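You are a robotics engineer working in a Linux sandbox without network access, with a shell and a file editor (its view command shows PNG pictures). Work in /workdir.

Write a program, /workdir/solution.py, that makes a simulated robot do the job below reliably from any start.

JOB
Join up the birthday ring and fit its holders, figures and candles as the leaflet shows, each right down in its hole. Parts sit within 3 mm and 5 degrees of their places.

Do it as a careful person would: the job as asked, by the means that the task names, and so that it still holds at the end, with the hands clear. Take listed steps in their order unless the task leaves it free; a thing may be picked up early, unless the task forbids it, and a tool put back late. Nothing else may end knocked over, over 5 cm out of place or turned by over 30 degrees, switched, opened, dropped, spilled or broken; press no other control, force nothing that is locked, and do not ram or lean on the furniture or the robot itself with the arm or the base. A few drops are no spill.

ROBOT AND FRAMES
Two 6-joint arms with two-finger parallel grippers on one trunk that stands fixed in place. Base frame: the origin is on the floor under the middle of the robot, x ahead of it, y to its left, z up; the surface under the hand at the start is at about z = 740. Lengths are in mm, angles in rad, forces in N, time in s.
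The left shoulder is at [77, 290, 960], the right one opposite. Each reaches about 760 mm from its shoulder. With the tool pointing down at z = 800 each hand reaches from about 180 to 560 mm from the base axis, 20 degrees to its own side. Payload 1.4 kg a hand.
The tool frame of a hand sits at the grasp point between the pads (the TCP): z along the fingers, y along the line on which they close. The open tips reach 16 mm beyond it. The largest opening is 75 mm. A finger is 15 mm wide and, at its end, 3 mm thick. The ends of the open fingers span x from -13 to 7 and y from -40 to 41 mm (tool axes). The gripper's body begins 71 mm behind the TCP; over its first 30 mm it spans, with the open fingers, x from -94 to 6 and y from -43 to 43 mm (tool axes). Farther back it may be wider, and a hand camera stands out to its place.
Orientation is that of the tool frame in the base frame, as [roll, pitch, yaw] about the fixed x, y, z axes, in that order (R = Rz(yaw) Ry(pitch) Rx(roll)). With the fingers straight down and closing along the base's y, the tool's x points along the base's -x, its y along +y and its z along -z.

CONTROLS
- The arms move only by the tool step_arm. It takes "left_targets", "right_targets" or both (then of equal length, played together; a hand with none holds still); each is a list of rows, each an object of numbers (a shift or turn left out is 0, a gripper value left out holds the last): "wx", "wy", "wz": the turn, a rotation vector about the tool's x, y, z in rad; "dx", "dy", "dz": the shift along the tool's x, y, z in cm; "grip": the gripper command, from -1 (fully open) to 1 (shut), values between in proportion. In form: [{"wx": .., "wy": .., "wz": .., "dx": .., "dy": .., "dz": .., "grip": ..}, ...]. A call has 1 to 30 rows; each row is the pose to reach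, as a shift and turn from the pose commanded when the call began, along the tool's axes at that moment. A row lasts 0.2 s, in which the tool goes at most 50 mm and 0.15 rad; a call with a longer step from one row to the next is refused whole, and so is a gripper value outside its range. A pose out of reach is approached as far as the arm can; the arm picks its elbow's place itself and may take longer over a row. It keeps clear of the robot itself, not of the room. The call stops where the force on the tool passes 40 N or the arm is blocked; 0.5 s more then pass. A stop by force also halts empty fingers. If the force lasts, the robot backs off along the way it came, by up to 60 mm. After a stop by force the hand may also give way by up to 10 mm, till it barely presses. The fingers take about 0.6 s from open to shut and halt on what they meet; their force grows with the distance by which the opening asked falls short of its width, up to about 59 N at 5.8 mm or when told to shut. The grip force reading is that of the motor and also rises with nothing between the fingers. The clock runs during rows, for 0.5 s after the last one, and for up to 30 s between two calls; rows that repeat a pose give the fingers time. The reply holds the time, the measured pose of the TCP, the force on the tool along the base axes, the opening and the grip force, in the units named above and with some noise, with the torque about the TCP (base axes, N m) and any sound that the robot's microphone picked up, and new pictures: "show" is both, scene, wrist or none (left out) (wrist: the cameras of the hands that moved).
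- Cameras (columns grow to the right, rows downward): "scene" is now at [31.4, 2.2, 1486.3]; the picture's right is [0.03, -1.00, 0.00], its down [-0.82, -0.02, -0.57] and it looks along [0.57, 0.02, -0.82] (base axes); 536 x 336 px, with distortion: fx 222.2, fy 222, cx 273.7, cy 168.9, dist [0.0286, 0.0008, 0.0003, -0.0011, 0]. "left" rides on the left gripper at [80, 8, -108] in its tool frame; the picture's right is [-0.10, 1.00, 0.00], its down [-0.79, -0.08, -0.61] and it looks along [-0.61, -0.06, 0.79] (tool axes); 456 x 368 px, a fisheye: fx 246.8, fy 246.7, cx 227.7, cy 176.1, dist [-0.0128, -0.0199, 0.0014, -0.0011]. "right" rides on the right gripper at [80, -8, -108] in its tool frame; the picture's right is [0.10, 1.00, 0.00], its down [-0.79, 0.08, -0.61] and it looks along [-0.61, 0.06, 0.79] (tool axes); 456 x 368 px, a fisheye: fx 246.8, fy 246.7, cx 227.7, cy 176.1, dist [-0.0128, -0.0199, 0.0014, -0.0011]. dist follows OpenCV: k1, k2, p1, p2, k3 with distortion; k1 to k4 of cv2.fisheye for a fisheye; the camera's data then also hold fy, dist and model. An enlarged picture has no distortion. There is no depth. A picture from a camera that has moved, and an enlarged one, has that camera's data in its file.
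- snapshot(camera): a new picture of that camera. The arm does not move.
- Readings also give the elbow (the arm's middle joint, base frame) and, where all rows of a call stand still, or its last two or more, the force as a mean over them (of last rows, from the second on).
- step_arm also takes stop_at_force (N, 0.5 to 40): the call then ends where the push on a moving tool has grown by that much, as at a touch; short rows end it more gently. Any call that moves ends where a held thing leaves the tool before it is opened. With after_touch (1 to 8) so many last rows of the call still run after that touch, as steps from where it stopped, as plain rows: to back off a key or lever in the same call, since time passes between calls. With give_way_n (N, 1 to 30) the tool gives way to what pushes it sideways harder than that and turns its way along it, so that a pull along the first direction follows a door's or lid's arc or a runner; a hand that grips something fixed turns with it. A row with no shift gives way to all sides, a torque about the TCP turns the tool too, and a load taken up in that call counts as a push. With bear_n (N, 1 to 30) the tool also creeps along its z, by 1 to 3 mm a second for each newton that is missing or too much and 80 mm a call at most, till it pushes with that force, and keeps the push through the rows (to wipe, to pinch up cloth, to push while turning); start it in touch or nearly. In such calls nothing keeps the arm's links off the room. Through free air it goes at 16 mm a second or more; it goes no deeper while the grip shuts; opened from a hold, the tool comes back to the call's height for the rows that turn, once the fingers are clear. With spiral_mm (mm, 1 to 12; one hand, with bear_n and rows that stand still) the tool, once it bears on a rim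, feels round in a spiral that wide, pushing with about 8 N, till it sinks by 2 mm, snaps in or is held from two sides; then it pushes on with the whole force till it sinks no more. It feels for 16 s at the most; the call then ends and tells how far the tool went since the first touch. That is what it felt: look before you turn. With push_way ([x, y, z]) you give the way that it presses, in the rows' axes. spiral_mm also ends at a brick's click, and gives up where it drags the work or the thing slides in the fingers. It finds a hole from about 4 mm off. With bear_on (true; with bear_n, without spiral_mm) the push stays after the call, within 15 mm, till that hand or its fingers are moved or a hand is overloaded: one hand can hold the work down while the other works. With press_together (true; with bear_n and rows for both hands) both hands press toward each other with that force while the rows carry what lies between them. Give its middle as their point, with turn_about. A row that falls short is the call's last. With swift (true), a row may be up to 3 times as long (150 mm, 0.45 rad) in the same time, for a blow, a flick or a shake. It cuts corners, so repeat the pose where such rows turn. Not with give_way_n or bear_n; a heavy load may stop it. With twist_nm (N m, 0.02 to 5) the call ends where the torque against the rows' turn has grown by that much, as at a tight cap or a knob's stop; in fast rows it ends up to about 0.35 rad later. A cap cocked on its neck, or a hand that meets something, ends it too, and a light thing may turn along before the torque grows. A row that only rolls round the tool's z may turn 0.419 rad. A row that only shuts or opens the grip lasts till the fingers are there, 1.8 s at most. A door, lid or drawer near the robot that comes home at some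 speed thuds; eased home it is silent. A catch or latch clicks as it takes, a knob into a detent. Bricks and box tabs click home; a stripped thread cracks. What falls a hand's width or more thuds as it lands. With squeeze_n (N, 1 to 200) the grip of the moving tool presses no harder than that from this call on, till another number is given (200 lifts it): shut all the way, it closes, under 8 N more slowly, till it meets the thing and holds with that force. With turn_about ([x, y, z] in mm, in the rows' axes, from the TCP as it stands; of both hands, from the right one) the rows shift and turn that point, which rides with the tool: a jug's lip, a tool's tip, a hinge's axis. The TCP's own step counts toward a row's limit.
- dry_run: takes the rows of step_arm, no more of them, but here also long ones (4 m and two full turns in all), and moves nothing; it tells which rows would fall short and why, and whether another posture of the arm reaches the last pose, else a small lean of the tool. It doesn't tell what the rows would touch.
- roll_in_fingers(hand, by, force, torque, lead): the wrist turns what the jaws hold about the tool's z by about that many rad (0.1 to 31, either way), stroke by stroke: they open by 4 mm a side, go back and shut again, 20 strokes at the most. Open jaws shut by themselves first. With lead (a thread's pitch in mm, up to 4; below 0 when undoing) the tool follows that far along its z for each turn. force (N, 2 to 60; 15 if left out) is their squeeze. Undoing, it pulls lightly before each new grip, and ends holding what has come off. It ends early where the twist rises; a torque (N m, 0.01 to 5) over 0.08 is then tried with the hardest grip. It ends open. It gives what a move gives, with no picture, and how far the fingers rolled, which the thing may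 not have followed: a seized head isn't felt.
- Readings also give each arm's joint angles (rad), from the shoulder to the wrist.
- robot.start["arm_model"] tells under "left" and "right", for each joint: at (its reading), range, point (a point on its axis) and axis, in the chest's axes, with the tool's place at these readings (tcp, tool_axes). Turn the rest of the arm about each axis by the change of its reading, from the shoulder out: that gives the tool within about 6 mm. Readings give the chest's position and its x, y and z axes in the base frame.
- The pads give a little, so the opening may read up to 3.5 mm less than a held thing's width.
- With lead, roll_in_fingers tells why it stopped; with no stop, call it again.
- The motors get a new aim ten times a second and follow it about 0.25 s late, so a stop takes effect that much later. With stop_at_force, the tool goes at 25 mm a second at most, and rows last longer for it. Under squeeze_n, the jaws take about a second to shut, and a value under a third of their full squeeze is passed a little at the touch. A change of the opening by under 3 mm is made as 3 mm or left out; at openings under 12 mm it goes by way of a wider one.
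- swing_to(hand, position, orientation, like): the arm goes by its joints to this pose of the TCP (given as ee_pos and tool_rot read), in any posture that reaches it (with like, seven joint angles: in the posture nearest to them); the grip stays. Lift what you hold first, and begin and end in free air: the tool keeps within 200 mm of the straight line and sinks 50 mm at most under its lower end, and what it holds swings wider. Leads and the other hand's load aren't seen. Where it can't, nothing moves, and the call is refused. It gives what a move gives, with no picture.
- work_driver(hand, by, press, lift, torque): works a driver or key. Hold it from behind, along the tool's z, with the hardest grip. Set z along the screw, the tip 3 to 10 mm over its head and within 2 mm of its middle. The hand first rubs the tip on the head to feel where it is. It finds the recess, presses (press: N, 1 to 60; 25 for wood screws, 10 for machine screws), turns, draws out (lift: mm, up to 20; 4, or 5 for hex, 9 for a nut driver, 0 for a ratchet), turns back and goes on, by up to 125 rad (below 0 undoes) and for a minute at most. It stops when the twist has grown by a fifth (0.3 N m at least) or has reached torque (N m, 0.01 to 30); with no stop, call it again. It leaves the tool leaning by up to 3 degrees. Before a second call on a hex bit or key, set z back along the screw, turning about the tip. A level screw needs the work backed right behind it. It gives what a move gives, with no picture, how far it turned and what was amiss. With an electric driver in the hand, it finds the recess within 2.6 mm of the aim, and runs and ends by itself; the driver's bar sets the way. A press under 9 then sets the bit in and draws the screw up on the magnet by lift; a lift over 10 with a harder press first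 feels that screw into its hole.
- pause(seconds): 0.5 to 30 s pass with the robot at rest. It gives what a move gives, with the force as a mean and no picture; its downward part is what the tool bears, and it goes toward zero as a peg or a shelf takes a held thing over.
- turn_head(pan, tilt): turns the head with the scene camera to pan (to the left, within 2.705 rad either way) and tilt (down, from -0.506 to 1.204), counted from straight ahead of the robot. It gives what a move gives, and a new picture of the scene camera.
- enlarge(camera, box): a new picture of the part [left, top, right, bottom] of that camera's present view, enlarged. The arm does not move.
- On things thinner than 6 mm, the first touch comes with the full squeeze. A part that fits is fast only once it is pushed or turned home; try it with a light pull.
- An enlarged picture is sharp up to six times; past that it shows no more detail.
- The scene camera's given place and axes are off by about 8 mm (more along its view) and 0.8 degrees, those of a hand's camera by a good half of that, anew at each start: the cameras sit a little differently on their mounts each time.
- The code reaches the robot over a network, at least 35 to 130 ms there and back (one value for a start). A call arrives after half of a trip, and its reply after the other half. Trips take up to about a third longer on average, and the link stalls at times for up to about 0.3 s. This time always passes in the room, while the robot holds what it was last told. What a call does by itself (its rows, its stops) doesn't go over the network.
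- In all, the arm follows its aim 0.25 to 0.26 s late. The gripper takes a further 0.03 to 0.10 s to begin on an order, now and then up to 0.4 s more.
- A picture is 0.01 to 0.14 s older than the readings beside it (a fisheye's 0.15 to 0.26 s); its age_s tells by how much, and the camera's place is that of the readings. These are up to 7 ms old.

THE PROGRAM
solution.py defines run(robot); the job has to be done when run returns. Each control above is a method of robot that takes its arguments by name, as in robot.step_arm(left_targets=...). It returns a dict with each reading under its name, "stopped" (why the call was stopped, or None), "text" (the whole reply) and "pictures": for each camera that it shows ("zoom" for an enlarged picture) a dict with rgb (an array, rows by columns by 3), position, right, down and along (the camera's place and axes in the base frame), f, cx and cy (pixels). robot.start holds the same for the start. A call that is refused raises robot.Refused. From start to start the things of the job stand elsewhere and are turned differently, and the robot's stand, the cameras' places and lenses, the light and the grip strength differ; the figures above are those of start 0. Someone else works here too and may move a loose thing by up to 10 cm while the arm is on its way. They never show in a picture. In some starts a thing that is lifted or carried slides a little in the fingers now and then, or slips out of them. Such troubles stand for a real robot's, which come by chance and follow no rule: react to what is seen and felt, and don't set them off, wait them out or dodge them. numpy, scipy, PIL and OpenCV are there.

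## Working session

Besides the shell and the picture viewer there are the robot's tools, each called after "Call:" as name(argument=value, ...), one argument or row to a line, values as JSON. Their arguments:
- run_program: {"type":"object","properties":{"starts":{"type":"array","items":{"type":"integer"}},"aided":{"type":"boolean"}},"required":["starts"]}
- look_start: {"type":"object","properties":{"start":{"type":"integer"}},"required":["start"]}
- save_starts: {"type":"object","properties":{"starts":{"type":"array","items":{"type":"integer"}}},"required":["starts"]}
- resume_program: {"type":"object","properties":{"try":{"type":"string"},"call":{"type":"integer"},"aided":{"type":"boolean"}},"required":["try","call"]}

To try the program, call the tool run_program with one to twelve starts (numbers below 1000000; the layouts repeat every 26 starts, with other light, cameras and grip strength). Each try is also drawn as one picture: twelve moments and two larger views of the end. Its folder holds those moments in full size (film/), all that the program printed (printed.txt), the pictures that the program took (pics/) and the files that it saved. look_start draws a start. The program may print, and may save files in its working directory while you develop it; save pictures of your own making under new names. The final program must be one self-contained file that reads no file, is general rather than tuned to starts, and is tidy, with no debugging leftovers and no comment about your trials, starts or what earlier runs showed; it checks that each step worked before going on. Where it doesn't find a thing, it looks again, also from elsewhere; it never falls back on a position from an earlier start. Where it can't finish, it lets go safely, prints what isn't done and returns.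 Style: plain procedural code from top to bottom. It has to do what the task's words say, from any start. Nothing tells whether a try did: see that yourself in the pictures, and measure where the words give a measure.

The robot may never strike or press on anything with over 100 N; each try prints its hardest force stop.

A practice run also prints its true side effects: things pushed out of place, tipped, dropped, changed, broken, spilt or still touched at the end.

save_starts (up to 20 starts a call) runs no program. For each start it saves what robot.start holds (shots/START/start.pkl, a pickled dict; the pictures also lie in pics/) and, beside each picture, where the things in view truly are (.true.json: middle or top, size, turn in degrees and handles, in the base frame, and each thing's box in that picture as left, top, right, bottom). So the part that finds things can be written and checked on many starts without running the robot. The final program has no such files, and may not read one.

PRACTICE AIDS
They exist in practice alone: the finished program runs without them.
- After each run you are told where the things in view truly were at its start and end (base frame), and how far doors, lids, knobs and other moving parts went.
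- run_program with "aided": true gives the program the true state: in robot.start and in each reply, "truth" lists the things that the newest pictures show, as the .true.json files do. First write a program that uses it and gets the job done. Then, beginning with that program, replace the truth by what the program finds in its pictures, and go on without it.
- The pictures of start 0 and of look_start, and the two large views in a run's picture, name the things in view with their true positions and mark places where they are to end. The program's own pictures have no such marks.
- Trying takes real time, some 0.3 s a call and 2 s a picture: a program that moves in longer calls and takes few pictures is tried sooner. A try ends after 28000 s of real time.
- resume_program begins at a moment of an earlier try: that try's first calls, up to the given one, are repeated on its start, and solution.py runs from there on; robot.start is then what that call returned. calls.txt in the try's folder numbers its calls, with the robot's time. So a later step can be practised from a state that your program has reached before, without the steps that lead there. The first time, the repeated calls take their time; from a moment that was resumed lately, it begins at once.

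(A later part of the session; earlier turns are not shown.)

```bash
cd /workdir && cat src/p5_robot.py
```

```text
# ---------------------------------------------------------------- moving
# A step that goes wrong raises RuntimeError; the main loop then takes stock and goes on from there.

PARKING = {"left": (88, -3, 93, 80, 0, 0), "right": (-42, -3, 93, 80, 0, 0)}
# A tremble of about the joints' dead band, in degrees, lets them settle free of their friction.
TREMBLE = np.array([0.2, 0.5, -0.4, 0.4, 0.3, 0.3])
# The joints that move the tool sideways have play; to keep a sideways aim, they are left still.
TREMBLE_IN_PLANE = TREMBLE * (0, 1, 1, 1, 0, 0)


def call(name, **arguments):
    reply = getattr(state["robot"], name)(**arguments)
    if "left_ee_pos" in reply:
        state["reply"] = reply
    return reply


def commanded(hand):
    """The joint readings that the present command aims at."""
    return joint_angles(hand, state[hand]["command"]) + state[hand]["lag"]


def play(hand, path):
    """Takes the arm through a list of joint angles, one row each."""
    arm = state[hand]
    for first in range(0, len(path), 30):
        poses = [joint_frames(hand, angles)[-1] for angles in path[first:first + 30]]
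        steps = [between(np.eye(4), inverse(arm["command"]) @ pose) * (1, 1, 1, 0.1, 0.1, 0.1) for pose in poses]
        rows = [dict(zip(("wx", "wy", "wz", "dx", "dy", "dz"), step.tolist())) for step in steps]
        stopped = call("step_arm", **{hand + "_targets": rows})["stopped"]
        arm["command"] = read_tool(hand) if stopped else poses[-1]
        if stopped:
            raise RuntimeError(f"the {hand} arm was stopped: {stopped}")


def gap_between(hand, a, b):
    """The turn (degrees) and the shift of the tool between two sets of joint angles."""
    step = between(joint_frames(hand, a)[-1], joint_frames(hand, b)[-1])
    return np.degrees(np.linalg.norm(step[:3])), np.linalg.norm(step[3:])


def settle(hand, path, gain, tremble=TREMBLE):
    """Plays a path, trembles at its end, and learns by gain how far the arm rests from its command."""
    arm = state[hand]
    sizes = np.r_[np.full(len(path) - 1, 1.6), np.linspace(1.7, 0.4, 12), 0]
    rows = np.vstack([path, [path[-1]] * 12]) - arm["lag"]
    play(hand, rows + np.outer(sizes * (-1) ** np.arange(len(rows)), tremble))
    reached = joint_angles(hand, read_tool(hand))
    if gain and gap_between(hand, reached, path[-1])[1] > 20:
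        raise RuntimeError(f"the {hand} arm fell short")
    arm["lag"] = np.clip(arm["lag"] + gain * (reached - path[-1]), -1.5, 1.5)


def ease(hand, tool, pace=6.0, gain=0.3, tremble=TREMBLE):
    """A short, exact move, at pace mm a row. The gain is 0 where it may end in touch."""
    start, end = commanded(hand), angles_for(hand, tool)
    angle, length = gap_between(hand, start, end)
    settle(hand, np.linspace(start, end, int(max(length / pace, angle / 2)) + 2)[1:], gain, tremble)


def smooth_leg(hand, marks):
    """Rows along a line of joint angles that start and end gently."""
    gaps = np.array([gap_between(hand, a, b) for a, b in zip(marks, marks[1:])])
    times = np.r_[0, np.cumsum((gaps / (5.2, 36)).max(1) + 1e-6)]
    count = int(times[-1] + 2.5)
    speeds = np.minimum(1, np.minimum(np.arange(count) + 0.5, count - np.arange(count) - 0.5) / 1.5)
    moments = np.cumsum(speeds) / speeds.sum() * times[-1]
    return list(np.array([np.interp(moments, times, joint) for joint in np.transpose(marks)]).T)


def free_passage(hand, angles):
    """Whether the gripper and what it holds are well clear of all else at these angles."""
    tool, held = tool_at(hand, angles), state["held"] if hand == state["busy hand"] else None
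    others = others_than(held)
    if held is not None:
        skin = apply(tool @ held["in hand"], SHAPES[held["kind"]]["skin"])
        if min(room_gap(skin).min(), thing_gap(skin, others).min()) < 14:
            return False
    return clearance(tool, opening_of(hand), others) > 14


def column(hand, tool, top):
    """Joint angles from a tool pose straight up to the height top."""
    rise = max(top - tool[2, 3], 0)
    return [angles_for(hand, raised(tool, height)) for height in np.linspace(0, rise, int(rise / 20) + 2)]


def travel(hand, tool):
    """Up, across as low as is safe, and down to a tool pose in free air."""
    arm = state[hand]
    arm["drift"] = np.eye(4)
    start = tool_at(hand, commanded(hand))
    for top in np.arange(min(start[2, 3], tool[2, 3]), 1060, 15):
        up, down = column(hand, start, top), column(hand, tool, top)[::-1]
        angle, length = gap_between(hand, up[-1], down[0])
        across = np.linspace(up[-1], down[0], int(max(length / 14, angle / 5, np.ptp([up[-1], down[0]], axis=0).max() / 6)) + 2)
        if all(free_passage(hand, angles) for angles in across[np.argsort(np.arange(len(across)) % 4)]):
            break
    path = [row for leg in (up, across, down) if np.ptp(leg, axis=0).max() > 0.05 for row in smooth_leg(hand, leg)]
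    play(hand, [angles - arm["lag"] for angles in path])
    settle(hand, [down[-1]], 0.8 if state["held"] is not None else 0.5)


def park(hand):
    """Lifts the hand and takes it out of the head camera's view and of the other arm's way."""
    arm, pose = state[hand], joint_frames(hand, PARKING[hand])[-1]
    arm["drift"], arm["lag"] = np.eye(4), np.zeros(6)
    if np.linalg.norm(read_tool(hand)[:3, 3] - pose[:3, 3]) < 30:
        return
    start = tool_at(hand, commanded(hand))
    if start[2, 3] < 940:
        play(hand, smooth_leg(hand, column(hand, start, 990)))
    marks = np.linspace(commanded(hand), PARKING[hand], 20)
    play(hand, smooth_leg(hand, marks))
    call("swing_to", hand=hand, position=pose[:3, 3].tolist(),
         orientation=Rotation.from_matrix(pose[:3, :3]).as_euler("xyz").tolist())
    arm["command"] = pose


def open_to(hand, opening):
    if abs(opening_of(hand) - opening) > 3:
        call("step_arm", **{hand + "_targets": [{"grip": float(np.clip(1 - opening / 37.5, -1, 1))}]})


# ---------------------------------------------------------------- looking

HEAD_AIM = {"pan": 0.3, "tilt": 1.0}
WORK_AREA = (150, -420), (720, 820)
# How true the map is as a whole, and the share of its edges that has to show in a hand's view.
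MAP_ERROR = spread(0.4, 0.3, 1.0, 0.8)
MAP_MATCH = 0.5
# The outer edge of a finger on the camera's side, as (y from the pad, z).
FINGER_EDGE = np.array([(0, 15.7), (2.2, 15.7), (3.2, 14.5), (7.6, -11), (20.4, -42)])


def as_view(picture):
    axes = Rotation.from_matrix(np.transpose([picture["right"], picture["down"], picture["along"]]))
    return {"image": cv2.GaussianBlur(np.asarray(picture["rgb"], np.float32), (0, 0), 0.7), "f": picture["f"],
            "centre": np.array([picture["cx"], picture["cy"]]), "pose": frame(axes.as_matrix(), picture["position"])}


def enlarged(camera, low, high):
    return as_view(call("enlarge", camera=camera, box=np.r_[low, high].astype(int).tolist())["pictures"]["zoom"])


def head_view():
    """A sharp picture of the work area, joined from enlarged ones."""
    whole = as_view(call("turn_head", **HEAD_AIM)["pictures"]["scene"])
    (near, right), (far, left) = WORK_AREA
    pixels = project(whole, [(x, y, BOARD_Z) for x in np.linspace(near, far, 20) for y in np.linspace(right, left, 40)])
    size = np.array(whole["image"].shape[1::-1])
    pixels = np.clip(pixels, 1, size - 2)
    tile = np.array([116, 73])
    views = [enlarged("scene", pixels.min(0), pixels.max(0))]
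    for top in np.arange(pixels[:, 1].min(), pixels[:, 1].max() - 20, tile[1] - 6):
        band = pixels[(pixels[:, 1] > top + 8) & (pixels[:, 1] < top + tile[1] - 8), 0]
        count = int(np.ceil((np.ptp(band) - 20) / (tile[0] - 6)))
        for centre in (band.min() + band.max()) / 2 + (np.arange(count) - (count - 1) / 2) * (tile[0] - 6):
            low = np.clip((centre - tile[0] / 2, top), 0, size - tile)
            views.append(enlarged("scene", low, low + tile))
    return mosaic(views)


def survey():
    """Parks the arms and maps all things anew with the head camera."""
    for hand in sorted(SIDES, key=lambda hand: hand != state["busy hand"]):
        park(hand)
    view = head_view()
    expected = state["things"]
    if "head" not in state:
        if not find_board(view):
            raise RuntimeError("the board is not in sight")
        best = [(kind, *result) for kind in PIECES for result in search(view, kind, [0], [])[:1]]
        expected = [sighted(view, kind, pose) for kind, score, pose in best if score > 0.65]
        state["head"] = head_correction(view, expected)
        find_board(dict(view, pose=state["head"] @ view["pose"]))
        for piece in expected:
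            piece["pose"] = shifted_to_level(state["head"] @ view["pose"], state["head"] @ piece["pose"])
    view["pose"] = state["head"] @ view["pose"]
    # The second round knows what hides what.
    state["things"], state["map is fresh"] = take_stock(view, take_stock(view, expected)), True


def shifted_to_level(camera, pose):
    eye, point = camera[:3, 3], apply(pose, (74, 0, 0))
    return shift(*(eye - point) * (BOARD_Z - point[2]) / (eye[2] - point[2])) @ pose


def hand_view(hand, points=None):
    """A picture of the hand's camera, enlarged to the points, or else a wide one."""
    arm = state[hand]
    lens = arm["lens"]
    low, high = lens["centre"] - 150, lens["centre"] + 150
    if points is not None:
        local = apply(inverse(true_tool(hand) @ arm["mount"]), points)
        radius = np.hypot(local[:, 0], local[:, 1]) + 1e-6
        offsets = lens["f"] * local[:, :2] * (np.arctan2(radius, local[:, 2]) / radius)[:, None]
        offsets = offsets[np.linalg.norm(offsets, axis=1) < 205]
        if len(offsets):
            centre = lens["centre"] + (offsets.min(0) + offsets.max(0)) / 2
            half = np.maximum(np.ptp(offsets, axis=0) / 2 + 8, 38)
            low, high = centre - half, centre + half
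    view = enlarged(hand, np.maximum(low, 0), np.minimum(high, lens["image"].shape[1::-1]))
    view["angles"] = joint_angles(hand, read_tool(hand))
    aim_view(hand, view)
    return view


def aim_view(hand, view):
    tool = tool_at(hand, view["angles"])
    view["pose"], view["gripper"] = tool @ state[hand]["mount"], (tool, opening_of(hand))


def fit_mount(hand, view):
    """Finds from the open fingers in a view where the camera truly sits on the gripper."""
    arm = state[hand]
    line, way = along_loop(FINGER_EDGE, 0.7)
    count = int(np.linalg.norm(np.diff(FINGER_EDGE, axis=0), axis=1).sum() / 0.7)
    line, way = line[:count] + (opening_of(hand) / 2, 0), way[:count]
    to_camera = inverse(arm["given mount"])
    points = apply(to_camera, np.vstack([np.c_[np.full(count, 6.5), line * (side, 1)] for side in (-1, 1)]))
    ways = np.vstack([np.c_[np.zeros(count), way * (side, 1)] for side in (-1, 1)]) @ to_camera[:3, :3].T
    plain = dict(view, pose=np.eye(4))
    fits = []
    for _, offset in best_shifts(plain, *edge_pixels(plain, np.eye(4), points, ways), view["f"] / 10, 4):
        start = shift(*offset * points[:, 2].mean() / view["f"], 0)
        fits.append(fit_edges(plain, start, points, ways, np.eye(4), spread(0.5, 0.5, 5, 5), (10, 8, 6, 4, 3, 2, 2)))
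    pose, _, found = max(fits, key=lambda fit: fit[2])
    if found > arm["mount found"]:
        arm["mount"], arm["mount found"] = arm["given mount"] @ inverse(pose), found
        aim_view(hand, view)


def fit_slopes(hand, view, pose):
    """How the place at which a view shows a pose depends on the arm's fit, and how unsure that makes it."""
    arm = state[hand]
    riding = inverse(fitted_tool(hand, view["angles"], arm["fit"])) @ pose
    slopes = np.transpose([between(pose, fitted_tool(hand, view["angles"], arm["fit"] + step) @ riding)
                           for step in 0.01 * np.eye(len(USUAL_FIT))]) / 0.01
    return slopes, slopes @ arm["fit error"] @ slopes.T + JOINT_PLAY


def learn(hand, view, slopes, weight, miss, tool):
    """Mends the arm's fit by what a view has missed, once for each travel. The drift makes up the rest."""
    arm = state[hand]
    if np.allclose(arm["drift"], np.eye(4)):
        gain = arm["fit error"] @ slopes.T @ weight
        arm["fit"] = arm["fit"] + gain @ miss
        arm["fit error"] = arm["fit error"] - gain @ slopes @ arm["fit error"]
    arm["drift"] = tool @ inverse(fitted_tool(hand, view["angles"], arm["fit"]))
    aim_view(hand, view)


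def map_outline(view):
    """The edges of all mapped things that show in the view, in the base frame."""
    rows = [np.zeros((0, 6))]
    for thing in state["things"]:
        points, ways = outline(view, thing["kind"], thing["pose"], others_than(thing))
        rows.append(np.c_[apply(thing["pose"], points), ways @ thing["pose"][:3, :3].T])
    rows = np.vstack(rows)
    return np.hsplit(rows[in_picture(view, project(view, rows[:, :3]))], 2)


def match_map(hand, view):
    """Lays the whole map over a wide view and learns from that how far off the arm is. Tells whether it fits."""
    points, ways = map_outline(view)
    if len(points) < 150:
        return False
    pose = shift(*points.mean(0))
    points = points - pose[:3, 3]
    slopes, arm_error = fit_slopes(hand, view, pose)
    error, ray = arm_error + MAP_ERROR, view["pose"][:3, 2]
    starts = []
    for guess in (nudge(pose, np.r_[roll * ray, depth * ray]) for roll in (0, -0.05, 0.05) for depth in (0, -12, 12)):
        starts += [(score, shifted_in_view(view, pose[:3, 3], guess, offset, error))
                   for score, offset in best_shifts(view, *edge_pixels(view, guess, points, ways), view["f"] / 4, 2)]
    fits = [fit_edges(view, start, points, ways, pose, 4 * error, (12, 10, 8, 6, 5, 4, 3, 3, 2, 2))
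            for _, start in sorted(starts, key=lambda start: -start[0])[:6] + [(0, pose)]]
    seen, information, found = max(fits, key=lambda fit: fit[2])
    if found < MAP_MATCH:
        return False
    weight = information @ np.linalg.inv(np.eye(6) + error @ information)
    learn(hand, view, slopes, weight, between(seen, pose), pose @ inverse(seen) @ view["gripper"][0])
    return True


def locate(hand, view, thing, reach):
    """Measures a thing in a hand's view, and shares the surprise between its pose and the arm's errors.

    The thing stays on the level on which it rests, and the parts that are already joined move as one.
    """
    kind, pose = thing["kind"], thing["pose"]
    slopes, arm_error = fit_slopes(hand, view, pose)
    error = arm_error + thing["error"]
    reach += min(2.5 * np.sqrt(np.diag(error)[3:].max()), 20)
    seen, information, match = measure(view, kind, pose, 4 * error, others_than(thing), reach)
    if match < GOOD_MATCH:
        return False
    seen = spun(seen, pose[:3, 1]) if kind in PROFILES else seen
    miss = between(seen, pose)
    weight = information @ np.linalg.inv(np.eye(6) + error @ information)
    weight *= min(1.0, (15 / max(miss @ weight @ miss, 1e-9)) ** 2)
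    found = nudge(seen, arm_error @ weight @ miss)
    if lies_flat(kind, pose):
        found = laid_flat(kind, found)
    elif is_done(thing):
        found = shift(*(found - pose)[:2, 3], 0) @ pose
    else:
        found = stood_up(kind, found) if stands(kind, pose) else found
        found = raised(found, LEVELS[np.abs(LEVELS - lowest(kind, pose)).argmin()] - lowest(kind, found))
    move_together(list(filter(is_done, state["things"])) if is_done(thing) else [thing], found @ inverse(pose))
    learn(hand, view, slopes, weight, miss, found @ inverse(seen) @ view["gripper"][0])
    return True


def relocate(view, thing, error, reach):
    """Measures a thing in a view whose pose is taken as true."""
    pose, _, found = measure(view, thing["kind"], thing["pose"], error, others_than(thing), reach)
    if found >= GOOD_MATCH:
        thing["pose"] = pose
    return found >= GOOD_MATCH


def lookout(hand, point, swerve=0.0, tilts=range(-20, 41, 10)):
    """A tool pose high above the things, from which the camera sees the point; None if there is none."""
    heading = bearing(point - shoulder(hand)) + swerve
    tools = np.array([shift(*point) @ pointing(heading, tilt) @ shift(90, 0, -110) for tilt in tilts])
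    tools[:, 2, 3] = np.maximum(tools[:, 2, 3], 900)
    costs = strain(hand, tools)
    return tools[costs.argmin()] if np.isfinite(costs.min()) else None


def calibrate(hand):
    """Learns the arm's errors from a few wide views of the things that the head camera has placed."""
    arm = state[hand]
    arm.update({"fit": USUAL_FIT, "fit error": np.diag(FIT_SPREAD ** 2)})
    open_to(hand, 75)
    parts = [thing for thing in state["things"] if thing["kind"] in PROFILES] or state["things"]
    centre = np.median([middle(thing["kind"], thing["pose"]) for thing in parts], axis=0)
    spots = [(centre, 0), (apply(state["board"], (0, 0, 20)), 25), (centre - (80, 0, 20), -25)]
    matches = 0
    for point, swerve in spots[::(-1) ** len(state["failed tools"])]:
        tool = lookout(hand, point, swerve * SIDES[hand])
        if tool is not None:
            travel(hand, tool)
            view = hand_view(hand)
            fit_mount(hand, view)
            matches += match_map(hand, view)
    if matches < 2 or arm["mount found"] < GOOD_MATCH:
        raise RuntimeError(f"the {hand} hand's camera could not be calibrated")
    arm["ready"] = True
```

```bash
cd /workdir && cat src/p6_job.py
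```

```text
# ---------------------------------------------------------------- picking and placing

# Where a part is aimed, beside its hole, after each time that it has come down on the rim.
RETRY_SHIFTS = [(0, 0), (0, 0), (0, 0), (-1, 0), (1, 0), (0, 1), (0, -1), (-2, 0), (2, 0)]
# Grip forces in N: light for the wax and the thin brass, firm for the wooden parts.
SQUEEZES = {**dict.fromkeys(COUNTS, 42), "holder": 20, "candle": 20}
# The program gives up after so many rounds without one more part in place.
PATIENCE = 14


def take_turn(hand):
    """Gives the table to one arm."""
    if hand != state["busy hand"]:
        park(state["busy hand"])
        state["busy hand"] = hand
    if not state[hand]["ready"]:
        calibrate(hand)


def surround(things, margin):
    """Points that span the things, and a margin around them."""
    skin = np.vstack([skin_of(thing)[::3] for thing in things])
    return np.vstack([skin + margin * way for way in (*np.eye(3)[:2], *-np.eye(3)[:2])])


def tool_for(kind, pose, grip, near):
    """The tool pose that has a part at that pose in that grip, turned like the tool pose near."""
    return (spun(pose, (near @ inverse(grip))[:3, 1]) if kind in PROFILES else pose) @ grip


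def headroom(thing, tool):
    """How far the tool has to rise till its fingertips are above the thing."""
    return max(skin_of(thing)[:, 2].max() - tool[2, 3] + 16, 10) + 12


def seek(hand, point, kind):
    """Looks from above for a part near the point that is not on the map. Tells whether one was found."""
    tool = lookout(hand, point)
    if tool is None:
        return False
    take_turn(hand)
    travel(hand, tool)
    open_to(hand, 75)
    view, things = hand_view(hand), state["things"]
    match_map(hand, view)
    seated = [confirm(view, kind, seat, things) for seat in open_seats(kind)]
    loose = [sighted(view, kind, pose) for _, pose in search(view, kind, RESTING_TILTS.get(kind, [0]), things)]
    for thing in filter(None, seated + loose):
        if np.linalg.norm(middle(kind, thing["pose"]) - point) < 130 and is_new(view, kind, thing["pose"], things):
            things.append(dict(thing, error=thing["error"] + spread(0, 2, 3, 1)))
            return True
    return False


def doubt(thing):
    """Takes a thing off the map, as it may never have been there."""
    state["things"] = others_than(thing)
    state["doubts"].append(middle(thing["kind"], thing["pose"]))


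def overlaps_twin(thing):
    """Whether a part shares its room with another one of its kind: then both are one."""
    return thing_gap(skin_of(thing), of_kind(thing["kind"], others_than(thing))).min() < -3


def pick(plan):
    """Takes a part and lifts it. If it lies otherwise than was planned for, only the map is mended."""
    hand, thing, hold, tool = plan["hand"], plan["thing"], plan["hold"], plan["tool"]
    kind = thing["kind"]
    open_to(hand, hold["opening"])
    travel(hand, raised(tool, headroom(thing, tool)))
    for attempt in range(5):
        view = hand_view(hand, surround([thing], 8 if attempt else 16))
        if not locate(hand, view, thing, 4 if attempt else 8) or overlaps_twin(thing):
            doubt(thing)
            if not seek(hand, middle(kind, thing["pose"]), kind):
                raise RuntimeError(f"the {kind} is not where it was")
            return
        planned, tool = tool, tool_for(kind, thing["pose"], hold["grip"], tool)
        if np.linalg.norm(tool[:3, 3] - planned[:3, 3]) > 10 or clearance(tool, hold["opening"], others_than(thing)) < 0:
            state["failed tools"].append(planned)
            return
        if np.linalg.norm(true_tool(hand)[:3, 3] - tool[:3, 3]) < 1.2 + 0.3 * attempt:
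            break
        ease(hand, tool, 10)
    in_hand = inverse(true_tool(hand)) @ thing["pose"]
    call("step_arm", squeeze_n=SQUEEZES[kind], **{hand + "_targets": [{"grip": 1}]})
    if not -4.5 < opening_of(hand) - hold["width"] < 3:
        open_to(hand, hold["opening"])
        raise RuntimeError(f"the fingers did not close well on the {kind}")
    thing.update({"in hand": spun(in_hand, (0, 1, 0)) if kind in PROFILES else in_hand, "hold": hold,
                  "taken at": tool})
    state["held"], state["map is fresh"] = thing, False
    ease(hand, raised(tool, 24), 5, 0.7)
    check_grip(hand)


def rake(plan):
    """Pushes a part into the open with shut fingers."""
    hand, thing, tool = plan["hand"], plan["thing"], plan["tool"]
    kind = thing["kind"]
    state["failed tools"].append(tool)
    state["map is fresh"] = False
    open_to(hand, 0)
    travel(hand, raised(tool, headroom(thing, tool)))
    for height in (10, 0):
        before = middle(kind, thing["pose"])
        if not locate(hand, hand_view(hand, surround([thing], 12)), thing, 6):
            doubt(thing)
            raise RuntimeError(f"the {kind} is not where it was")
        tool = shift(*middle(kind, thing["pose"]) - before) @ tool
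        ease(hand, raised(tool, height), 5, 0)
    tool = shift(*plan["stroke"]) @ tool
    ease(hand, tool, 3, 0)
    ease(hand, raised(tool, headroom(thing, tool)), 8)


def check_grip(hand):
    if opening_of(hand) < 5:
        kind, state["held"] = state["held"]["kind"], None
        raise RuntimeError(f"the {kind} slipped out of the fingers")


def see_held(hand, view):
    """Measures how the held part sits in the fingers, if it shows there."""
    thing, tool = state["held"], view["gripper"][0]
    check_grip(hand)
    for error, reach in ((spread(4, 4, 3, 3), 6), (spread(15, 15, 8, 8), 18)):
        thing["pose"] = tool @ thing["in hand"]
        if relocate(view, thing, error, reach):
            thing["in hand"] = inverse(tool) @ thing["pose"]
            return True
    return False


def hosts_of(kind, goal):
    """The things that take a part at its goal: ring pieces, and for a candle then its holder."""
    if kind in PIECES:
        return [piece for name in PIECES[:PIECES.index(kind)] for piece in of_kind(name)]
    groups = [[piece for name in PIECES for piece in of_kind(name)]] + [of_kind("holder")] * (kind == "candle")
    return [min(group, key=lambda host: np.linalg.norm(middle(host["kind"], host["pose"]) - goal[:3, 3])) for group in groups]


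def exact_goal(kind, goal):
    """The seat nearest to goal; for the last piece, the pose that suits both of its joints."""
    seat = min(seats(kind), key=lambda seat: np.linalg.norm(seat[:3, 3] - goal[:3, 3]), default=None)
    if seat is None or np.linalg.norm(seat[:3, 3] - goal[:3, 3]) > 25:
        raise RuntimeError(f"the place for the {kind} has moved")
    if kind == "pink":
        socket, knob = (apply(turn("z", end), (RING_RADIUS, 10.45, 0)) for end in (-60, 60))
        ends = np.array([apply(of_kind("orange")[0]["pose"], knob), apply(seat, knob)])
        seat = seat @ turn("z", bearing(seat[:3, :3].T @ (ends[1] - ends[0])) - bearing(knob - socket))
        seat = shift(*ends.mean(0) - apply(seat, (socket + knob) / 2)) @ seat
    return seat


def carry_held(hand):
    """Puts the held part on the map where the hand is now."""
    if state["held"] is not None:
        state["held"]["pose"] = true_tool(hand) @ state["held"]["in hand"]


def look_at_work(hand, thing, hosts):
    """Measures the things that take a part, and gives a view of the part itself."""
    pieces = [host for host in hosts if host["kind"] in PIECES]
    for piece in pieces:
        carry_held(hand)
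        view = hand_view(hand, skin_of(piece))
        if not (locate(hand, view, piece, 5) if piece is pieces[0] else relocate(view, piece, spread(0.3, 1, 1.5, 0.4), 4)):
            raise RuntimeError(f"the {piece['kind']} piece is not where it was")
    carry_held(hand)
    holders = of_kind("holder", hosts)
    view = hand_view(hand, surround([thing, *holders], 8))
    if not all(relocate(view, holder, spread(1, 1, 1.2, 0.3), 4) for holder in holders):
        raise RuntimeError("the holder is not where it was")
    return view


def offset_from(kind, pose, goal):
    """How far a part's pegs or joints lie beside their goal, and above it."""
    if kind in PIECES:
        errors = joint_errors(pose, goal) @ goal[:3, :3]
        return np.linalg.norm(errors[:, :2], axis=1).max(), errors[:, 2].max()
    error = apply(inverse(goal), pose[:3, 3])
    return np.hypot(error[0], error[1]), error[2]


def aimed_tool(hand):
    return tool_at(hand, commanded(hand))


def held_tool(hand, goal):
    """The tool pose that brings the held part to goal. A turned part may keep a slight lean."""
    thing = state["held"]
    kind, pose = thing["kind"], aimed_tool(hand) @ thing["in hand"]
    step = between(pose, spun(goal, pose[:3, 1]) if kind in PROFILES else goal)
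    angle = np.degrees(np.linalg.norm(step[:3]))
    shares = [1] if kind in PIECES else [0] if angle < 2 else [share for share in (1, 0.5, 0) if (1 - share) * angle < 6]
    for share in shares:
        tool = nudge(pose, np.r_[share * step[:3], step[3:]]) @ inverse(thing["in hand"])
        shortfall = np.linalg.norm(between(tool, tool_at(hand, angles_for(hand, tool))) * (60, 60, 60, 1, 1, 1))
        if shortfall < 1.5 and clearance(tool, opening_of(hand), others_than(thing)) > -3:
            return tool
    raise RuntimeError(f"the {kind} can't be brought there as it is held")


def depth_error(view, goal, excess):
    """How far off along the line of sight a part is seen, if it looks so much higher than it is."""
    ray = unit(goal[:3, 3] - view["pose"][:3, 3])
    return ray * np.clip(excess / ray[2], -3, 3)


def insert(hand, goal):
    """Steers the held part over its seat by sight and lowers it, till it is right down.

    The aim is the height over the seat at which the part was last sent. When the part stops on the rim
    its true height is known, and that corrects the camera's sense of distance.
    """
    thing = state["held"]
    kind = thing["kind"]
    hosts, depth = hosts_of(kind, goal), DEPTHS[kind]
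    aim, blocks, hovers, presses, bias = np.inf, 0, 0, 0, np.zeros(3)
    while blocks < len(RETRY_SHIFTS) and hovers < 8 and presses < 5:
        view = look_at_work(hand, thing, hosts)
        if not see_held(hand, view):
            raise RuntimeError(f"the {kind} does not show in the fingers")
        goal = exact_goal(kind, goal)
        beside, above = offset_from(kind, thing["pose"], shift(*bias + (*RETRY_SHIFTS[blocks], 0)) @ goal)
        if aim > depth:
            lined_up = aim < np.inf and beside < (0.5 if kind in PIECES else 0.8) + 0.2 * hovers
            aim, hovers = (depth - 6, 0) if lined_up else (depth + 4, hovers + 1)
        elif above > depth - (3 if aim > 0 else 5):
            bias = bias + (0.7 * depth_error(view, goal, above - depth + 0.3) if kind in PROFILES else 0)
            aim, blocks, presses = depth + 4, blocks + 1, 0
        else:
            down = above < (1 if aim > 0 else 2.5)
            if down and (kind != "orange" or abs(chord_error(thing["pose"], hosts[0]["pose"])) < 0.4 + 0.15 * presses):
                return goal
            aim, presses = -1.5 - 1.5 * presses * (not down), presses + 1
        target = shift(*bias + (*RETRY_SHIFTS[blocks % len(RETRY_SHIFTS)], aim)) @ goal
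        if aim > depth:
            ease(hand, held_tool(hand, target))
        elif aim > 0:
            ease(hand, held_tool(hand, target), 2, 0, TREMBLE_IN_PLANE)
        elif kind in PIECES:
            ease(hand, held_tool(hand, raised(goal, aim)), 3, 0)
        else:
            ease(hand, raised(aimed_tool(hand), (target - aimed_tool(hand) @ thing["in hand"])[2, 3]), 3, 0)
    raise RuntimeError(f"the {kind} did not go into its place")


def set_down(hand, goal):
    """Lowers the held part until the board bears it."""
    for height in (12, 5):
        see_held(hand, look_at_work(hand, state["held"], []))
        ease(hand, held_tool(hand, raised(goal, height)), 5)
    lower_to_touch(hand)


def lower_to_touch(hand):
    """Lowers the hand in small steps till it no longer follows."""
    thing, tool = state["held"], true_tool(hand)
    for _ in range(12):
        skin = apply(tool @ thing["in hand"], SHAPES[thing["kind"]]["skin"])
        tool = raised(tool, -max(min(ground_gap(skin).min(), thing_gap(skin, others_than(thing)).min()) + 1, 3))
        ease(hand, tool, 5, 0)
        if true_tool(hand)[2, 3] > tool[2, 3] + 3:
            return


def let_go(hand):
    """Takes the load off, opens the fingers and lifts them clear."""
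    thing = state["held"]
    tool = true_tool(hand)
    thing["pose"] = tool @ thing["in hand"]
    state[hand]["lag"] = np.zeros(6)
    play(hand, [angles_for(hand, tool)])
    open_to(hand, thing["hold"]["opening"])
    state["held"] = None
    ease(hand, raised(tool, headroom(thing, tool)), 8)


def place(plan):
    """Takes the held part to its goal, lets go, and checks that it stays there."""
    hand, thing, goal = plan["hand"], plan["thing"], plan["goal"]
    kind = thing["kind"]
    resting = kind == "blue" or plan["rest"]
    tool = tool_for(kind, goal, inverse(thing["in hand"]), goal @ plan["hold"]["grip"])
    travel(hand, raised(tool, 16 + (0 if resting else DEPTHS[kind])))
    if resting:
        set_down(hand, goal)
    else:
        goal = insert(hand, goal)
    let_go(hand)
    view = look_at_work(hand, thing, [] if resting else hosts_of(kind, goal))
    if not relocate(view, thing, spread(3, 3, 2, 2), 6):
        raise RuntimeError(f"the {kind} did not stay where it was put")
    too_high = not resting and offset_from(kind, thing["pose"], exact_goal(kind, goal))[1] > 2.8
    thing.update(sighted(view, kind, thing["pose"]), tries=0, amiss=too_high)
    if resting:
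        thing["pose"] = raised(thing["pose"], BOARD_Z - lowest(kind, thing["pose"]))
    elif kind in PROFILES and not too_high:
        centre_in_seat(thing)
    state["failed tools"] = [] if is_done(thing) else state["failed tools"] + [true_tool(hand)] * (not resting)


def put_back(hand):
    """Lowers the held part where it was taken from."""
    travel(hand, raised(state["held"]["taken at"], 24))
    lower_to_touch(hand)
    let_go(hand)


def plan_held(due):
    """Where the part in the fingers goes next: to its seat if its kind is due, else to a resting place."""
    hand, thing = state["busy hand"], state["held"]
    kind, others = thing["kind"], others_than(thing)
    hold = dict(thing["hold"], grip=inverse(thing["in hand"]))
    targets = []
    if kind == due and thing.get("tries", 0) < 1 and awkwardness(kind, hold["grip"]) < 20:
        targets = [(goals, False) for goals in ([blue_goals(thing)] if kind == "blue" else [[seat] for seat in open_seats(kind)])
                   if goals and not in_the_way(kind, goals[0], state["things"])]
    targets += [(poses, True) for tilt in RESTING_TILTS.get(kind, [0]) for poses in resting_places(thing, [tilt])]
    thing["tries"] = thing.get("tries", 0) + 1
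    for goals, rest in targets:
        goal = best_tool(hand, kind, np.vstack([stances(kind, goal) for goal in goals]), hold, others)[2]
        if goal is not None:
            return {"thing": thing, "hand": hand, "hold": hold, "goal": goal, "rest": rest}
    return None


def look_around(kind):
    """Seeks a part with the hands' cameras: in its seats, over the board and beside it. Tells whether one was found."""
    length = state["board size"][1] / 2
    points = [middle(kind, seat) for seat in open_seats(kind)]
    points += list(apply(state["board"], [(x, y, 0) for y in np.linspace(-length - 80, length, 6) for x in (-90, 60)]))
    return any(seek("left" if point[1] > -80 else "right", point, kind) for point in points)


def empty_hand():
    """After a failed step: tries the part in the fingers once more, or else sets it down."""
    hand = state["busy hand"]
    call("pause", seconds=1)
    check_grip(hand)
    plan = plan_held(missing_steps()[0])
    if plan is None:
        put_back(hand)
    else:
        place(plan)


def work():
    """Moves parts, in the leaflet's order, as long as that goes well."""
    failures = len(state["failed tools"])
    for _ in range(40):
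        missing = missing_steps()
        if not missing or len(state["failed tools"]) > failures + 2:
            return
        plan = plan_step(missing[0])
        if plan is not None:
            take_turn(plan["hand"])
            if "stroke" in plan:
                return rake(plan)
            pick(plan)
            if state["held"] is not None:
                place(plan)
        elif len(of_kind(missing[0])) == COUNTS[missing[0]]:
            for thing in [thing for thing in of_kind(missing[0]) if not is_done(thing)]:
                doubt(thing)
            raise RuntimeError(f"there is no way to move the {missing[0]}")
        elif not look_around(missing[0]):
            raise RuntimeError(f"a {missing[0]} can't be found")


def withdraw():
    """Leaves nothing in the fingers, and the hands clear."""
    hand = state["busy hand"]
    for _ in range(3):
        try:
            if state["held"] is not None:
                put_back(hand)
            park(hand)
            return
        except (RuntimeError, state["robot"].Refused) as trouble:
            print(f"While withdrawing: {trouble}")


def set_up(robot):
    state.clear()
    state.update({"robot": robot, "reply": robot.start, "things": [], "held": None, "busy hand": "left",
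                  "failed tools": [], "doubts": []})
    for hand in SIDES:
        lens = as_view(call("snapshot", camera=hand)["pictures"][hand])
        mount = inverse(read_tool(hand)) @ lens["pose"]
        state[hand] = {"fit": USUAL_FIT, "drift": np.eye(4), "lag": np.zeros(6), "command": read_tool(hand),
                       "lens": lens, "given mount": mount, "mount": mount, "mount found": 0.0, "ready": False}


def run(robot):
    set_up(robot)
    most_done, vain_rounds = 0, 0
    while vain_rounds < PATIENCE:
        try:
            if state["held"] is not None:
                empty_hand()
            survey()
            work()
            if state["map is fresh"] and not missing_steps():
                break
        except (RuntimeError, robot.Refused) as trouble:
            print(f"Trying again: {trouble}")
            state["failed tools"].append(true_tool(state["busy hand"]))
        done = sum(is_done(thing) for thing in state["things"])
        most_done, vain_rounds = max(done, most_done), 0 if done > most_done else vain_rounds + 1
    withdraw()
    missing = missing_steps()
    print("Not done: " + ", ".join(missing) if missing else "The ring is complete.")
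```

```bash
cd /workdir && cat src/p2_survey.py
```

```text
# ---------------------------------------------------------------- finding things
# A thing is a dict: kind, pose, and the pose's covariance as "error".

# Least and greatest hue, least saturation, and least brightness relative to the picture's median.
TINTS = {"blue": (180, 235, 0.2, 0.6), "orange": (24, 66, 0.2, 1.15), "pink": (280, 368, 0.05, 1.15),
         "toadstool": (345, 371, 0.4, 0.4), "fir": (90, 160, 0.25, 0.2), "pear": (40, 66, 0.45, 0.6),
         "candle": (28, 64, 0.2, 0.6), "holder": (27, 72, 0.22, 0.4), "board": (4, 27, 0.24, 0.4)}
# The heights between which a turned part shows its tint.
TINTED = {"toadstool": (39, 56), "fir": (21, 60), "pear": (16, 50), "candle": (24, 74), "holder": (0, 25)}
# Heights at which a part's lowest point can come to rest.
LEVELS = np.r_[TABLE_Z, BOARD_Z + np.array([0, 8, 11.7, 15.6, 18, 20])]
# The share of a thing's edges that has to show.
GOOD_MATCH = 0.55


def tint_mask(view, kind):
    if "hsv" not in view:
        view["hsv"] = cv2.cvtColor(np.maximum(view["image"], 0), cv2.COLOR_RGB2HSV)
        view["hsv"][..., 2] /= np.median(view["hsv"][..., 2][view["hsv"][..., 2] > 1])
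    hue, saturation, value = np.moveaxis(view["hsv"], -1, 0)
    low, high, pale, dark = TINTS[kind]
    mask = ((hue - low) % 360 < high - low) & (saturation > pale) & (value > dark)
    if kind == "pink":
        mask |= (saturation < 0.13) & (value > 1.35)
    return mask.astype(np.float32)


def tint_spots(kind):
    if kind in TINTED:
        skin, (low, high) = SHAPES[kind]["skin"], TINTED[kind]
        return skin[(skin[:, 2] >= low) & (skin[:, 2] <= high)][::5] * (0.8, 0.8, 1)
    return np.vstack([np.c_[arc((0, 0), radius, -55, 55, 10), np.full(10, RING_HEIGHT)] for radius in (73, 107)])


def quality(view, mask, kind, pose, found, others):
    """How well edges and tint bear out a fitted pose, from 0 to 1."""
    spots = apply(pose, tint_spots(kind))
    spots = spots[unhidden(spots, view["pose"][:3, 3], others) & in_picture(view, project(view, spots))]
    if len(spots) < 3:
        return 0.0
    return found * min(1.0, 0.4 + sample(mask, project(view, spots)[None]).mean())


def silhouette(view, kind, pose):
    return cv2.convexHull(project(view, apply(pose, SHAPES[kind]["skin"])).astype(np.float32))[:, 0]


def surroundings(view, mask, kind, pose, known):
    """The shares of the bare ground just around a part's image that have its tint, and that have not."""
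    line, way = along_loop(silhouette(view, kind, pose), 3)
    pixels = line + way[:, ::-1] * (1, -1) * 3 * pixels_per_mm(view, pose[:3, 3])
    bare = unhidden(on_level(view, pixels, BOARD_Z + 1), view["pose"][:3, 3], known) & in_picture(view, pixels)
    tinted = sample(mask, pixels[None])[0] > 0.5
    return np.mean(bare & tinted), np.mean(bare & ~tinted)


def on_board(points):
    """Points in the board's frame, and their distance from its rim (below 0 inside)."""
    local = apply(inverse(state["board"]), points)
    return local, (np.abs(local[..., :2]) - state["board size"] / 2).max(-1)


def ground_gap(points):
    """Signed distance of points from the table and the board."""
    points = np.asarray(points, float)
    return np.minimum(points[..., 2] - TABLE_Z, np.maximum(on_board(points)[1], points[..., 2] - BOARD_Z))


def room_gap(points):
    """Distance of points from the table, the board, the leaflet and the bench on the right."""
    local = on_board(points)[0]
    depth, length = state["board size"] / 2
    low, high = state["leaflet"]
    leaflet = np.maximum(0.87 * (depth + 20 - local[:, 0]) + 0.5 * local[:, 2],
                         np.maximum(low - local[:, 1], local[:, 1] - high))
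    bench = np.maximum(local[:, 1] + length + 205, local[:, 2] - 230)
    return np.min([ground_gap(points), leaflet, bench], axis=0)


def thing_gap(points, things):
    """Signed distance of points from the nearest of the things; far things are left out."""
    gap = np.full(len(points), 50.0)
    for thing in things:
        near = np.linalg.norm(points - middle(thing["kind"], thing["pose"]), axis=1) < SHAPES[thing["kind"]]["reach"] + 25
        if near.any():
            gap[near] = np.minimum(gap[near], distance(thing["kind"], thing["pose"], points[near]))
    return gap


def skin_of(thing):
    return apply(thing["pose"], SHAPES[thing["kind"]]["skin"])


def settled(view, kind, pose, others):
    """Slides a pose along the line of sight to the lowest level at which it is clear of all else."""
    eye, centre = view["pose"][:3, 3], middle(kind, pose)
    for level in LEVELS:
        moved = shift(*(eye - centre) * (level - lowest(kind, pose)) / (eye[2] - centre[2])) @ pose
        skin = apply(moved, SHAPES[kind]["skin"])
        if min(ground_gap(skin).min(), thing_gap(skin, others).min()) > -2.2:
            return moved
    return None


def search_spots(view, mask, kind, known):
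    """Points that cover the tinted patches near the board which no small known part explains."""
    shape = SHAPES[kind]
    scale = view["f"] / (view["pose"][2, 3] - BOARD_Z)
    cell = int(scale * (12 if kind in PROFILES else 24))
    share = cv2.blur(mask, (cell // 2, cell // 2))[::cell // 2, ::cell // 2]
    v, u = np.nonzero(share > 0.5)
    pixels = np.c_[u, v][np.argsort(-share[v, u], kind="stable")] * (cell // 2)
    points = on_level(view, pixels, BOARD_Z + (15 if kind in PROFILES else shape["height"]))
    local, outside = on_board(points)
    wanted = (outside < 200) & (local[:, 0] < state["board size"][0] / 2 + shape["reach"])
    wanted &= local[:, 0] > -state["board size"][0] / 2 - 50
    small = [dict(thing, halo=2.5) for thing in known if thing["kind"] in PROFILES]
    pixels = pixels[wanted][unhidden(points[wanted], view["pose"][:3, 3], small)]
    spots = []
    for pixel in pixels:
        if all(np.abs(pixel - spot).max() > cell for spot in spots):
            spots.append(pixel)
    return spots, 1.3 * cell


def credit(view, mask, kind, pose, found, known):
    """How much speaks for a part that a search has come upon. Places that proved wrong count less."""
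    score = quality(view, mask, kind, pose, found, known)
    score -= 0.08 * min(sum(np.linalg.norm(middle(kind, pose) - place) < 15 for place in state["doubts"]), 2)
    if kind in PIECES:
        return score - 0.1
    skin = apply(pose, SHAPES[kind]["skin"])
    if min(room_gap(skin).min(), thing_gap(skin, known).min()) < -6:
        return 0.0
    shown = len(outline(view, kind, pose, known)[0]) / max(len(outline(view, kind, pose)[0]), 1)
    tinted, plain = surroundings(view, mask, kind, pose, known)
    return score * min(0.3 + shown, 1) * (1 - tinted) + 0.15 * plain


def search(view, kind, tilts, known):
    """Seeks a kind anywhere in the view, resting at one of the tilts. Gives (credit, pose), best first."""
    shape = SHAPES[kind]
    mask = tint_mask(view, kind)
    spots, reach = search_spots(view, mask, kind, known)
    if kind in PROFILES and any(tilts):
        view = dict(view, image=np.dstack([view["image"], 120 * cv2.GaussianBlur(mask, (0, 0), 1)]), maps={})
    turns = np.arange(0, 360, min(420 / shape["reach"], 15))
    attitudes = [resting_pose(kind, (0, 0, BOARD_Z), tilt, yaw) for tilt in tilts
                 for yaw in ([0] if kind in PROFILES and tilt % 180 == 0 else turns)]
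    hits = []
    for spot in spots:
        tried = []
        for attitude in attitudes:
            anchor = apply(attitude, tint_spots(kind).mean(0))
            pose = shift(*on_level(view, spot, anchor[2]) - anchor) @ attitude
            if kind in PROFILES:
                points, ways = outline(view, kind, pose, spacing=2.0)
            else:
                points, ways = flat_edges(kind, apply(inverse(pose), view["pose"][:3, 3]), 8.0)
            if len(points) > 12:
                tint = mask, project(view, apply(pose, tint_spots(kind)))
                tried += [(score, offset, pose) for score, offset
                          in best_shifts(view, *edge_pixels(view, pose, points, ways), reach, 1, tint)]
        hits += sorted(tried, key=lambda hit: -hit[0])[:3 if kind in PIECES else 5]
    results = []
    for _, offset, pose in sorted(hits, key=lambda hit: -hit[0])[:12 + 5 * COUNTS[kind]]:
        error = spread(*((8, 6, 8, 12) if kind in PIECES else (1, 3, 8, 1) if lean(pose) < 1 else (8, 12, 8, 1)))
        pose = shifted_in_view(view, middle(kind, pose), pose, offset, spread(1, 1, 1, 0.01))
        if kind in PROFILES:
            pose = settled(view, kind, pose, [thing for thing in known if thing["kind"] not in PROFILES])
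        if pose is not None:
            pose, _, found = refine(view, kind, pose, pose, error, known, 5)
            if kind in PIECES and 0.4 < found < 0.9:
                pose, _, found = refine(view, kind, pose, pose, error, known, 8)
            results.append((credit(view, mask, kind, pose, found, known), pose))
    return sorted((result for result in results if result[0] > GOOD_MATCH), key=lambda result: -result[0])


def lies_flat(kind, pose, slack=4.0):
    return kind in PIECES and lean(pose) < 3 and abs(middle(kind, pose)[2] - BOARD_Z - RING_HEIGHT / 2) < slack


def laid_flat(kind, pose):
    return resting_pose(kind, (*middle(kind, pose)[:2], BOARD_Z), 0, bearing(pose[:3, 0]))


def stands(kind, pose):
    return kind in PROFILES and lean(pose) < 8


def stood_up(kind, pose):
    return shift(*middle(kind, pose) - SHAPES[kind]["centre"]) @ turn("z", bearing(pose[:3, 0]))


def sighted(view, kind, pose):
    """A thing as one view places it: less sure along the line of sight than across it."""
    sight = middle(kind, pose) - view["pose"][:3, 3]
    ray = unit(sight)
    if lies_flat(kind, pose, 2 + np.linalg.norm(sight) / 120):
        pose = shift(*ray * (BOARD_Z + RING_HEIGHT / 2 - middle(kind, pose)[2]) / ray[2]) @ pose
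        return {"kind": kind, "pose": laid_flat(kind, pose), "error": spread(0.05, 0.4, 1, 0.1)}
    if stands(kind, pose):
        pose, error = stood_up(kind, pose), spread(0.1, 8, 1, 0.5)
    else:
        error = spread(8, 8, 1, 1) if kind in PROFILES else spread(1.5, 1, 1, 1)
    error[3:, 3:] += 4 * np.outer(ray, ray)
    return {"kind": kind, "pose": pose, "error": error}


def of_kind(kind, things=None):
    return [thing for thing in (state["things"] if things is None else things) if thing["kind"] == kind]


def is_new(view, kind, pose, things):
    """Whether a pose is not just another sight of one of the things."""
    own = silhouette(view, kind, pose)
    shared = [cv2.intersectConvexConvex(own, silhouette(view, kind, thing["pose"]))[0] for thing in of_kind(kind, things)]
    return max(shared, default=0) < 0.4 * cv2.contourArea(own)


def confirm(view, kind, pose, others):
    """The thing, if the view shows one at about that pose."""
    error = spread(3, 2, 4, 3) if kind in PIECES else spread(1 if stands(kind, pose) else 6, 6, 3, 0.5)
    fitted, _, found = refine(view, kind, pose, pose, error, others, 4)
    if found < 0.75 or kind in PIECES:
        fitted, _, found = measure(view, kind, pose, error, others, 5)
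    if quality(view, tint_mask(view, kind), kind, fitted, found, others) < GOOD_MATCH - 0.05:
        return None
    return sighted(view, kind, fitted)


def seats(kind, things=None):
    """Where the leaflet puts parts of this kind, given where the parts that take them are."""
    if kind in PIECES:
        return [blue["pose"] @ turn("z", 120 * PIECES.index(kind)) for blue in of_kind("blue", things)]
    if kind == "candle":
        holders = [holder for holder in of_kind("holder", things) if is_seated(holder, things)]
        return [holder["pose"] @ shift(0, 0, 25 - DEPTHS[kind]) for holder in holders]
    depth = shift(RING_RADIUS, 0, RING_HEIGHT - DEPTHS[kind])
    return [piece["pose"] @ turn("z", angle) @ depth for name in PIECES for piece in of_kind(name, things)
            for angle in ((-40, 40) if kind == "holder" else (0,) * (FIGURE_OF[name] == kind))]


def joint_errors(pose, other, ends=(-60, 60)):
    """How far a piece's knob and socket lie from where they would lie at the other pose."""
    points = [apply(turn("z", end), (RING_RADIUS, 10.45, RING_HEIGHT / 2)) for end in ends]
    return apply(pose, points) - apply(other, points)


def sits_at(kind, pose, seat):
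    if kind in PIECES:
        errors = joint_errors(pose, seat)
        return np.linalg.norm(errors[:, :2], axis=1).max() < 12 and np.abs(errors[:, 2]).max() < 5
    error = pose[:3, 3] - seat[:3, 3]
    return np.hypot(error[0], error[1]) < 4 and abs(error[2]) < 5 and lean(inverse(seat) @ pose) < 9


def is_seated(thing, things=None):
    return any(sits_at(thing["kind"], thing["pose"], seat) for seat in seats(thing["kind"], things))


def centre_in_seat(thing, things=None):
    for seat in seats(thing["kind"], things):
        if sits_at(thing["kind"], thing["pose"], seat):
            thing["pose"] = seat


def move_together(things, change):
    for thing in things:
        thing["pose"] = change @ thing["pose"]


def rack_holes(kind, things):
    """The poses in which a part of this kind stands in its rack."""
    return [rack["pose"] @ shift(0, y, 0) for rack in of_kind(RACK_OF.get(kind), things) for y in RACKS[rack["kind"]]]


def place_in_rack(view, thing, others):
    """Measures a part anew if it stands in its rack or lies on one."""
    racks = [other for other in others if other["kind"] in RACKS]
    foot = thing["pose"][:3, 3]
    ray = unit(view["pose"][:3, 3] - foot)
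    for hole in rack_holes(thing["kind"], racks):
        if np.linalg.norm(np.cross(hole[:3, 3] - foot, ray)) < 14 and lean(thing["pose"]) < 12:
            thing.update(confirm(view, thing["kind"], hole, others) or {})
    if thing_gap(skin_of(thing), racks).min() < -4:
        pose = settled(view, thing["kind"], thing["pose"], racks)
        thing["pose"] = thing["pose"] if pose is None else pose


def find_rack(view, kind, things):
    """A rack, sought under the parts that may stand in it. Gives a list that holds it, or an empty one."""
    feet = [thing["pose"][:2, 3] for thing in things if RACK_OF.get(thing["kind"]) == kind and lean(thing["pose"]) < 12]
    poses = [frame(state["board"][:3, :3], (*foot, BOARD_Z)) @ shift(0, -y, 0) for foot in feet for y in RACKS[kind]]
    fits = [measure(view, kind, pose, spread(0.1, 2, 4, 0.1), things, 6) for pose in poses]
    pose, _, found = max(fits, key=lambda fit: fit[2], default=(None, None, 0))
    return [sighted(view, kind, pose)] if found > GOOD_MATCH else []


def take_stock(view, expected):
    """All things that the view shows: first those in their seats, where they were and in the racks, then the rest."""
    things = [thing for thing in expected if thing["kind"] in RACKS]
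    joined = [thing for thing in expected if thing["kind"] in COUNTS and is_seated(thing, expected)]
    for rank, (kind, count) in enumerate(COUNTS.items()):
        later = [thing for thing in expected if thing["kind"] in list(COUNTS)[rank + 1:]]
        former = [thing["pose"] for thing in of_kind(kind, expected)]
        for pose in seats(kind, things + later) + former + rack_holes(kind, things):
            if len(of_kind(kind, things)) < count and is_new(view, kind, pose, things):
                thing = confirm(view, kind, pose, things + later)
                things += [thing] if thing and is_new(view, kind, thing["pose"], things) else []
        tilts = RESTING_TILTS.get(kind, [0])
        for some in (tilts[:1], tilts[1:]):
            if some and len(of_kind(kind, things)) < count:
                for _, pose in search(view, kind, some, things):
                    if len(of_kind(kind, things)) < count and is_new(view, kind, pose, things):
                        things.append(sighted(view, kind, pose))
        if kind == "blue" and of_kind(kind, things) and of_kind(kind, expected):
            move_together(joined, of_kind(kind, things)[0]["pose"] @ inverse(of_kind(kind, expected)[0]["pose"]))
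        for thing in of_kind(kind, things) if kind in PROFILES else []:
            centre_in_seat(thing, things)
    for kind in RACKS:
        things += [] if of_kind(kind, things) else find_rack(view, kind, things)
    for thing in things:
        if thing["kind"] in PROFILES:
            place_in_rack(view, thing, [other for other in things if other is not thing])
    for thing in things:
        thing["amiss"] = any(old.get("amiss") and not is_new(view, thing["kind"], thing["pose"], [old]) for old in expected)
    return things


def find_board(view):
    """Sets the board's pose and size, and the stretch behind it where the leaflet stands."""
    grid = np.stack(np.meshgrid(np.arange(100, 800, 2.0), np.arange(-450, 900, 2.0), [BOARD_Z]), -1)[:, :, 0]
    brown = (sample(tint_mask(view, "board"), project(view, grid)) > 0.5).astype(np.uint8)
    brown = cv2.morphologyEx(brown, cv2.MORPH_OPEN, np.ones((11, 11)))
    rims = cv2.findContours(brown, cv2.RETR_EXTERNAL, cv2.CHAIN_APPROX_SIMPLE)[0]
    if not rims:
        return False
    rim = max(rims, key=cv2.contourArea)[:, 0]
    centre, size, angle = cv2.minAreaRect(grid[rim[:, 1], rim[:, 0], :2].astype(np.float32))
    state["board"] = shift(*centre, BOARD_Z) @ turn("z", (angle + 45) % 90 - 45)
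    state["board size"] = np.sort(size) + 2.0
    behind = np.stack(np.meshgrid(state["board size"][0] / 2 + np.arange(30, 90, 2.0), np.arange(-500, 500, 5.0), [0]),
                      -1)[:, :, 0]
    hsv = sample(view["hsv"], project(view, apply(state["board"], behind)))
    white = behind[((hsv[..., 1] < 0.2) & (hsv[..., 2] > 1.3)).mean(1) > 0.3, 0, 1]
    state["leaflet"] = (white.min() - 10, white.max() + 10) if len(white) else (-500, 500)
    return True


def head_correction(view, pieces):
    """The correction of the head camera's pose that lays the pieces flat on the board."""
    sights = []
    for piece in pieces:
        pose = refine(view, piece["kind"], piece["pose"], piece["pose"], spread(10, 5, 30, 30))[0]
        sights.append(inverse(view["pose"]) @ pose @ shift(74, 0, 0))

    def errors(step):
        poses = [nudge(view["pose"], step) @ sight for sight in sights]
        flat = np.array([np.r_[pose[:2, 2] / 0.005, (pose[2, 3] - BOARD_Z) / 0.7] for pose in poses])
        return np.r_[step / np.r_[[0.014] * 3, 8, 8, 10], (flat / (1 + (flat ** 2).sum(1)[:, None] / soft) ** 0.4).ravel()]

    step = np.zeros(6)
    for soft in (3000, 100, 9):
        step = least_squares(errors, step, x_scale=[0.01] * 3 + [5] * 3).x
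    return nudge(view["pose"], step) @ inverse(view["pose"])
```

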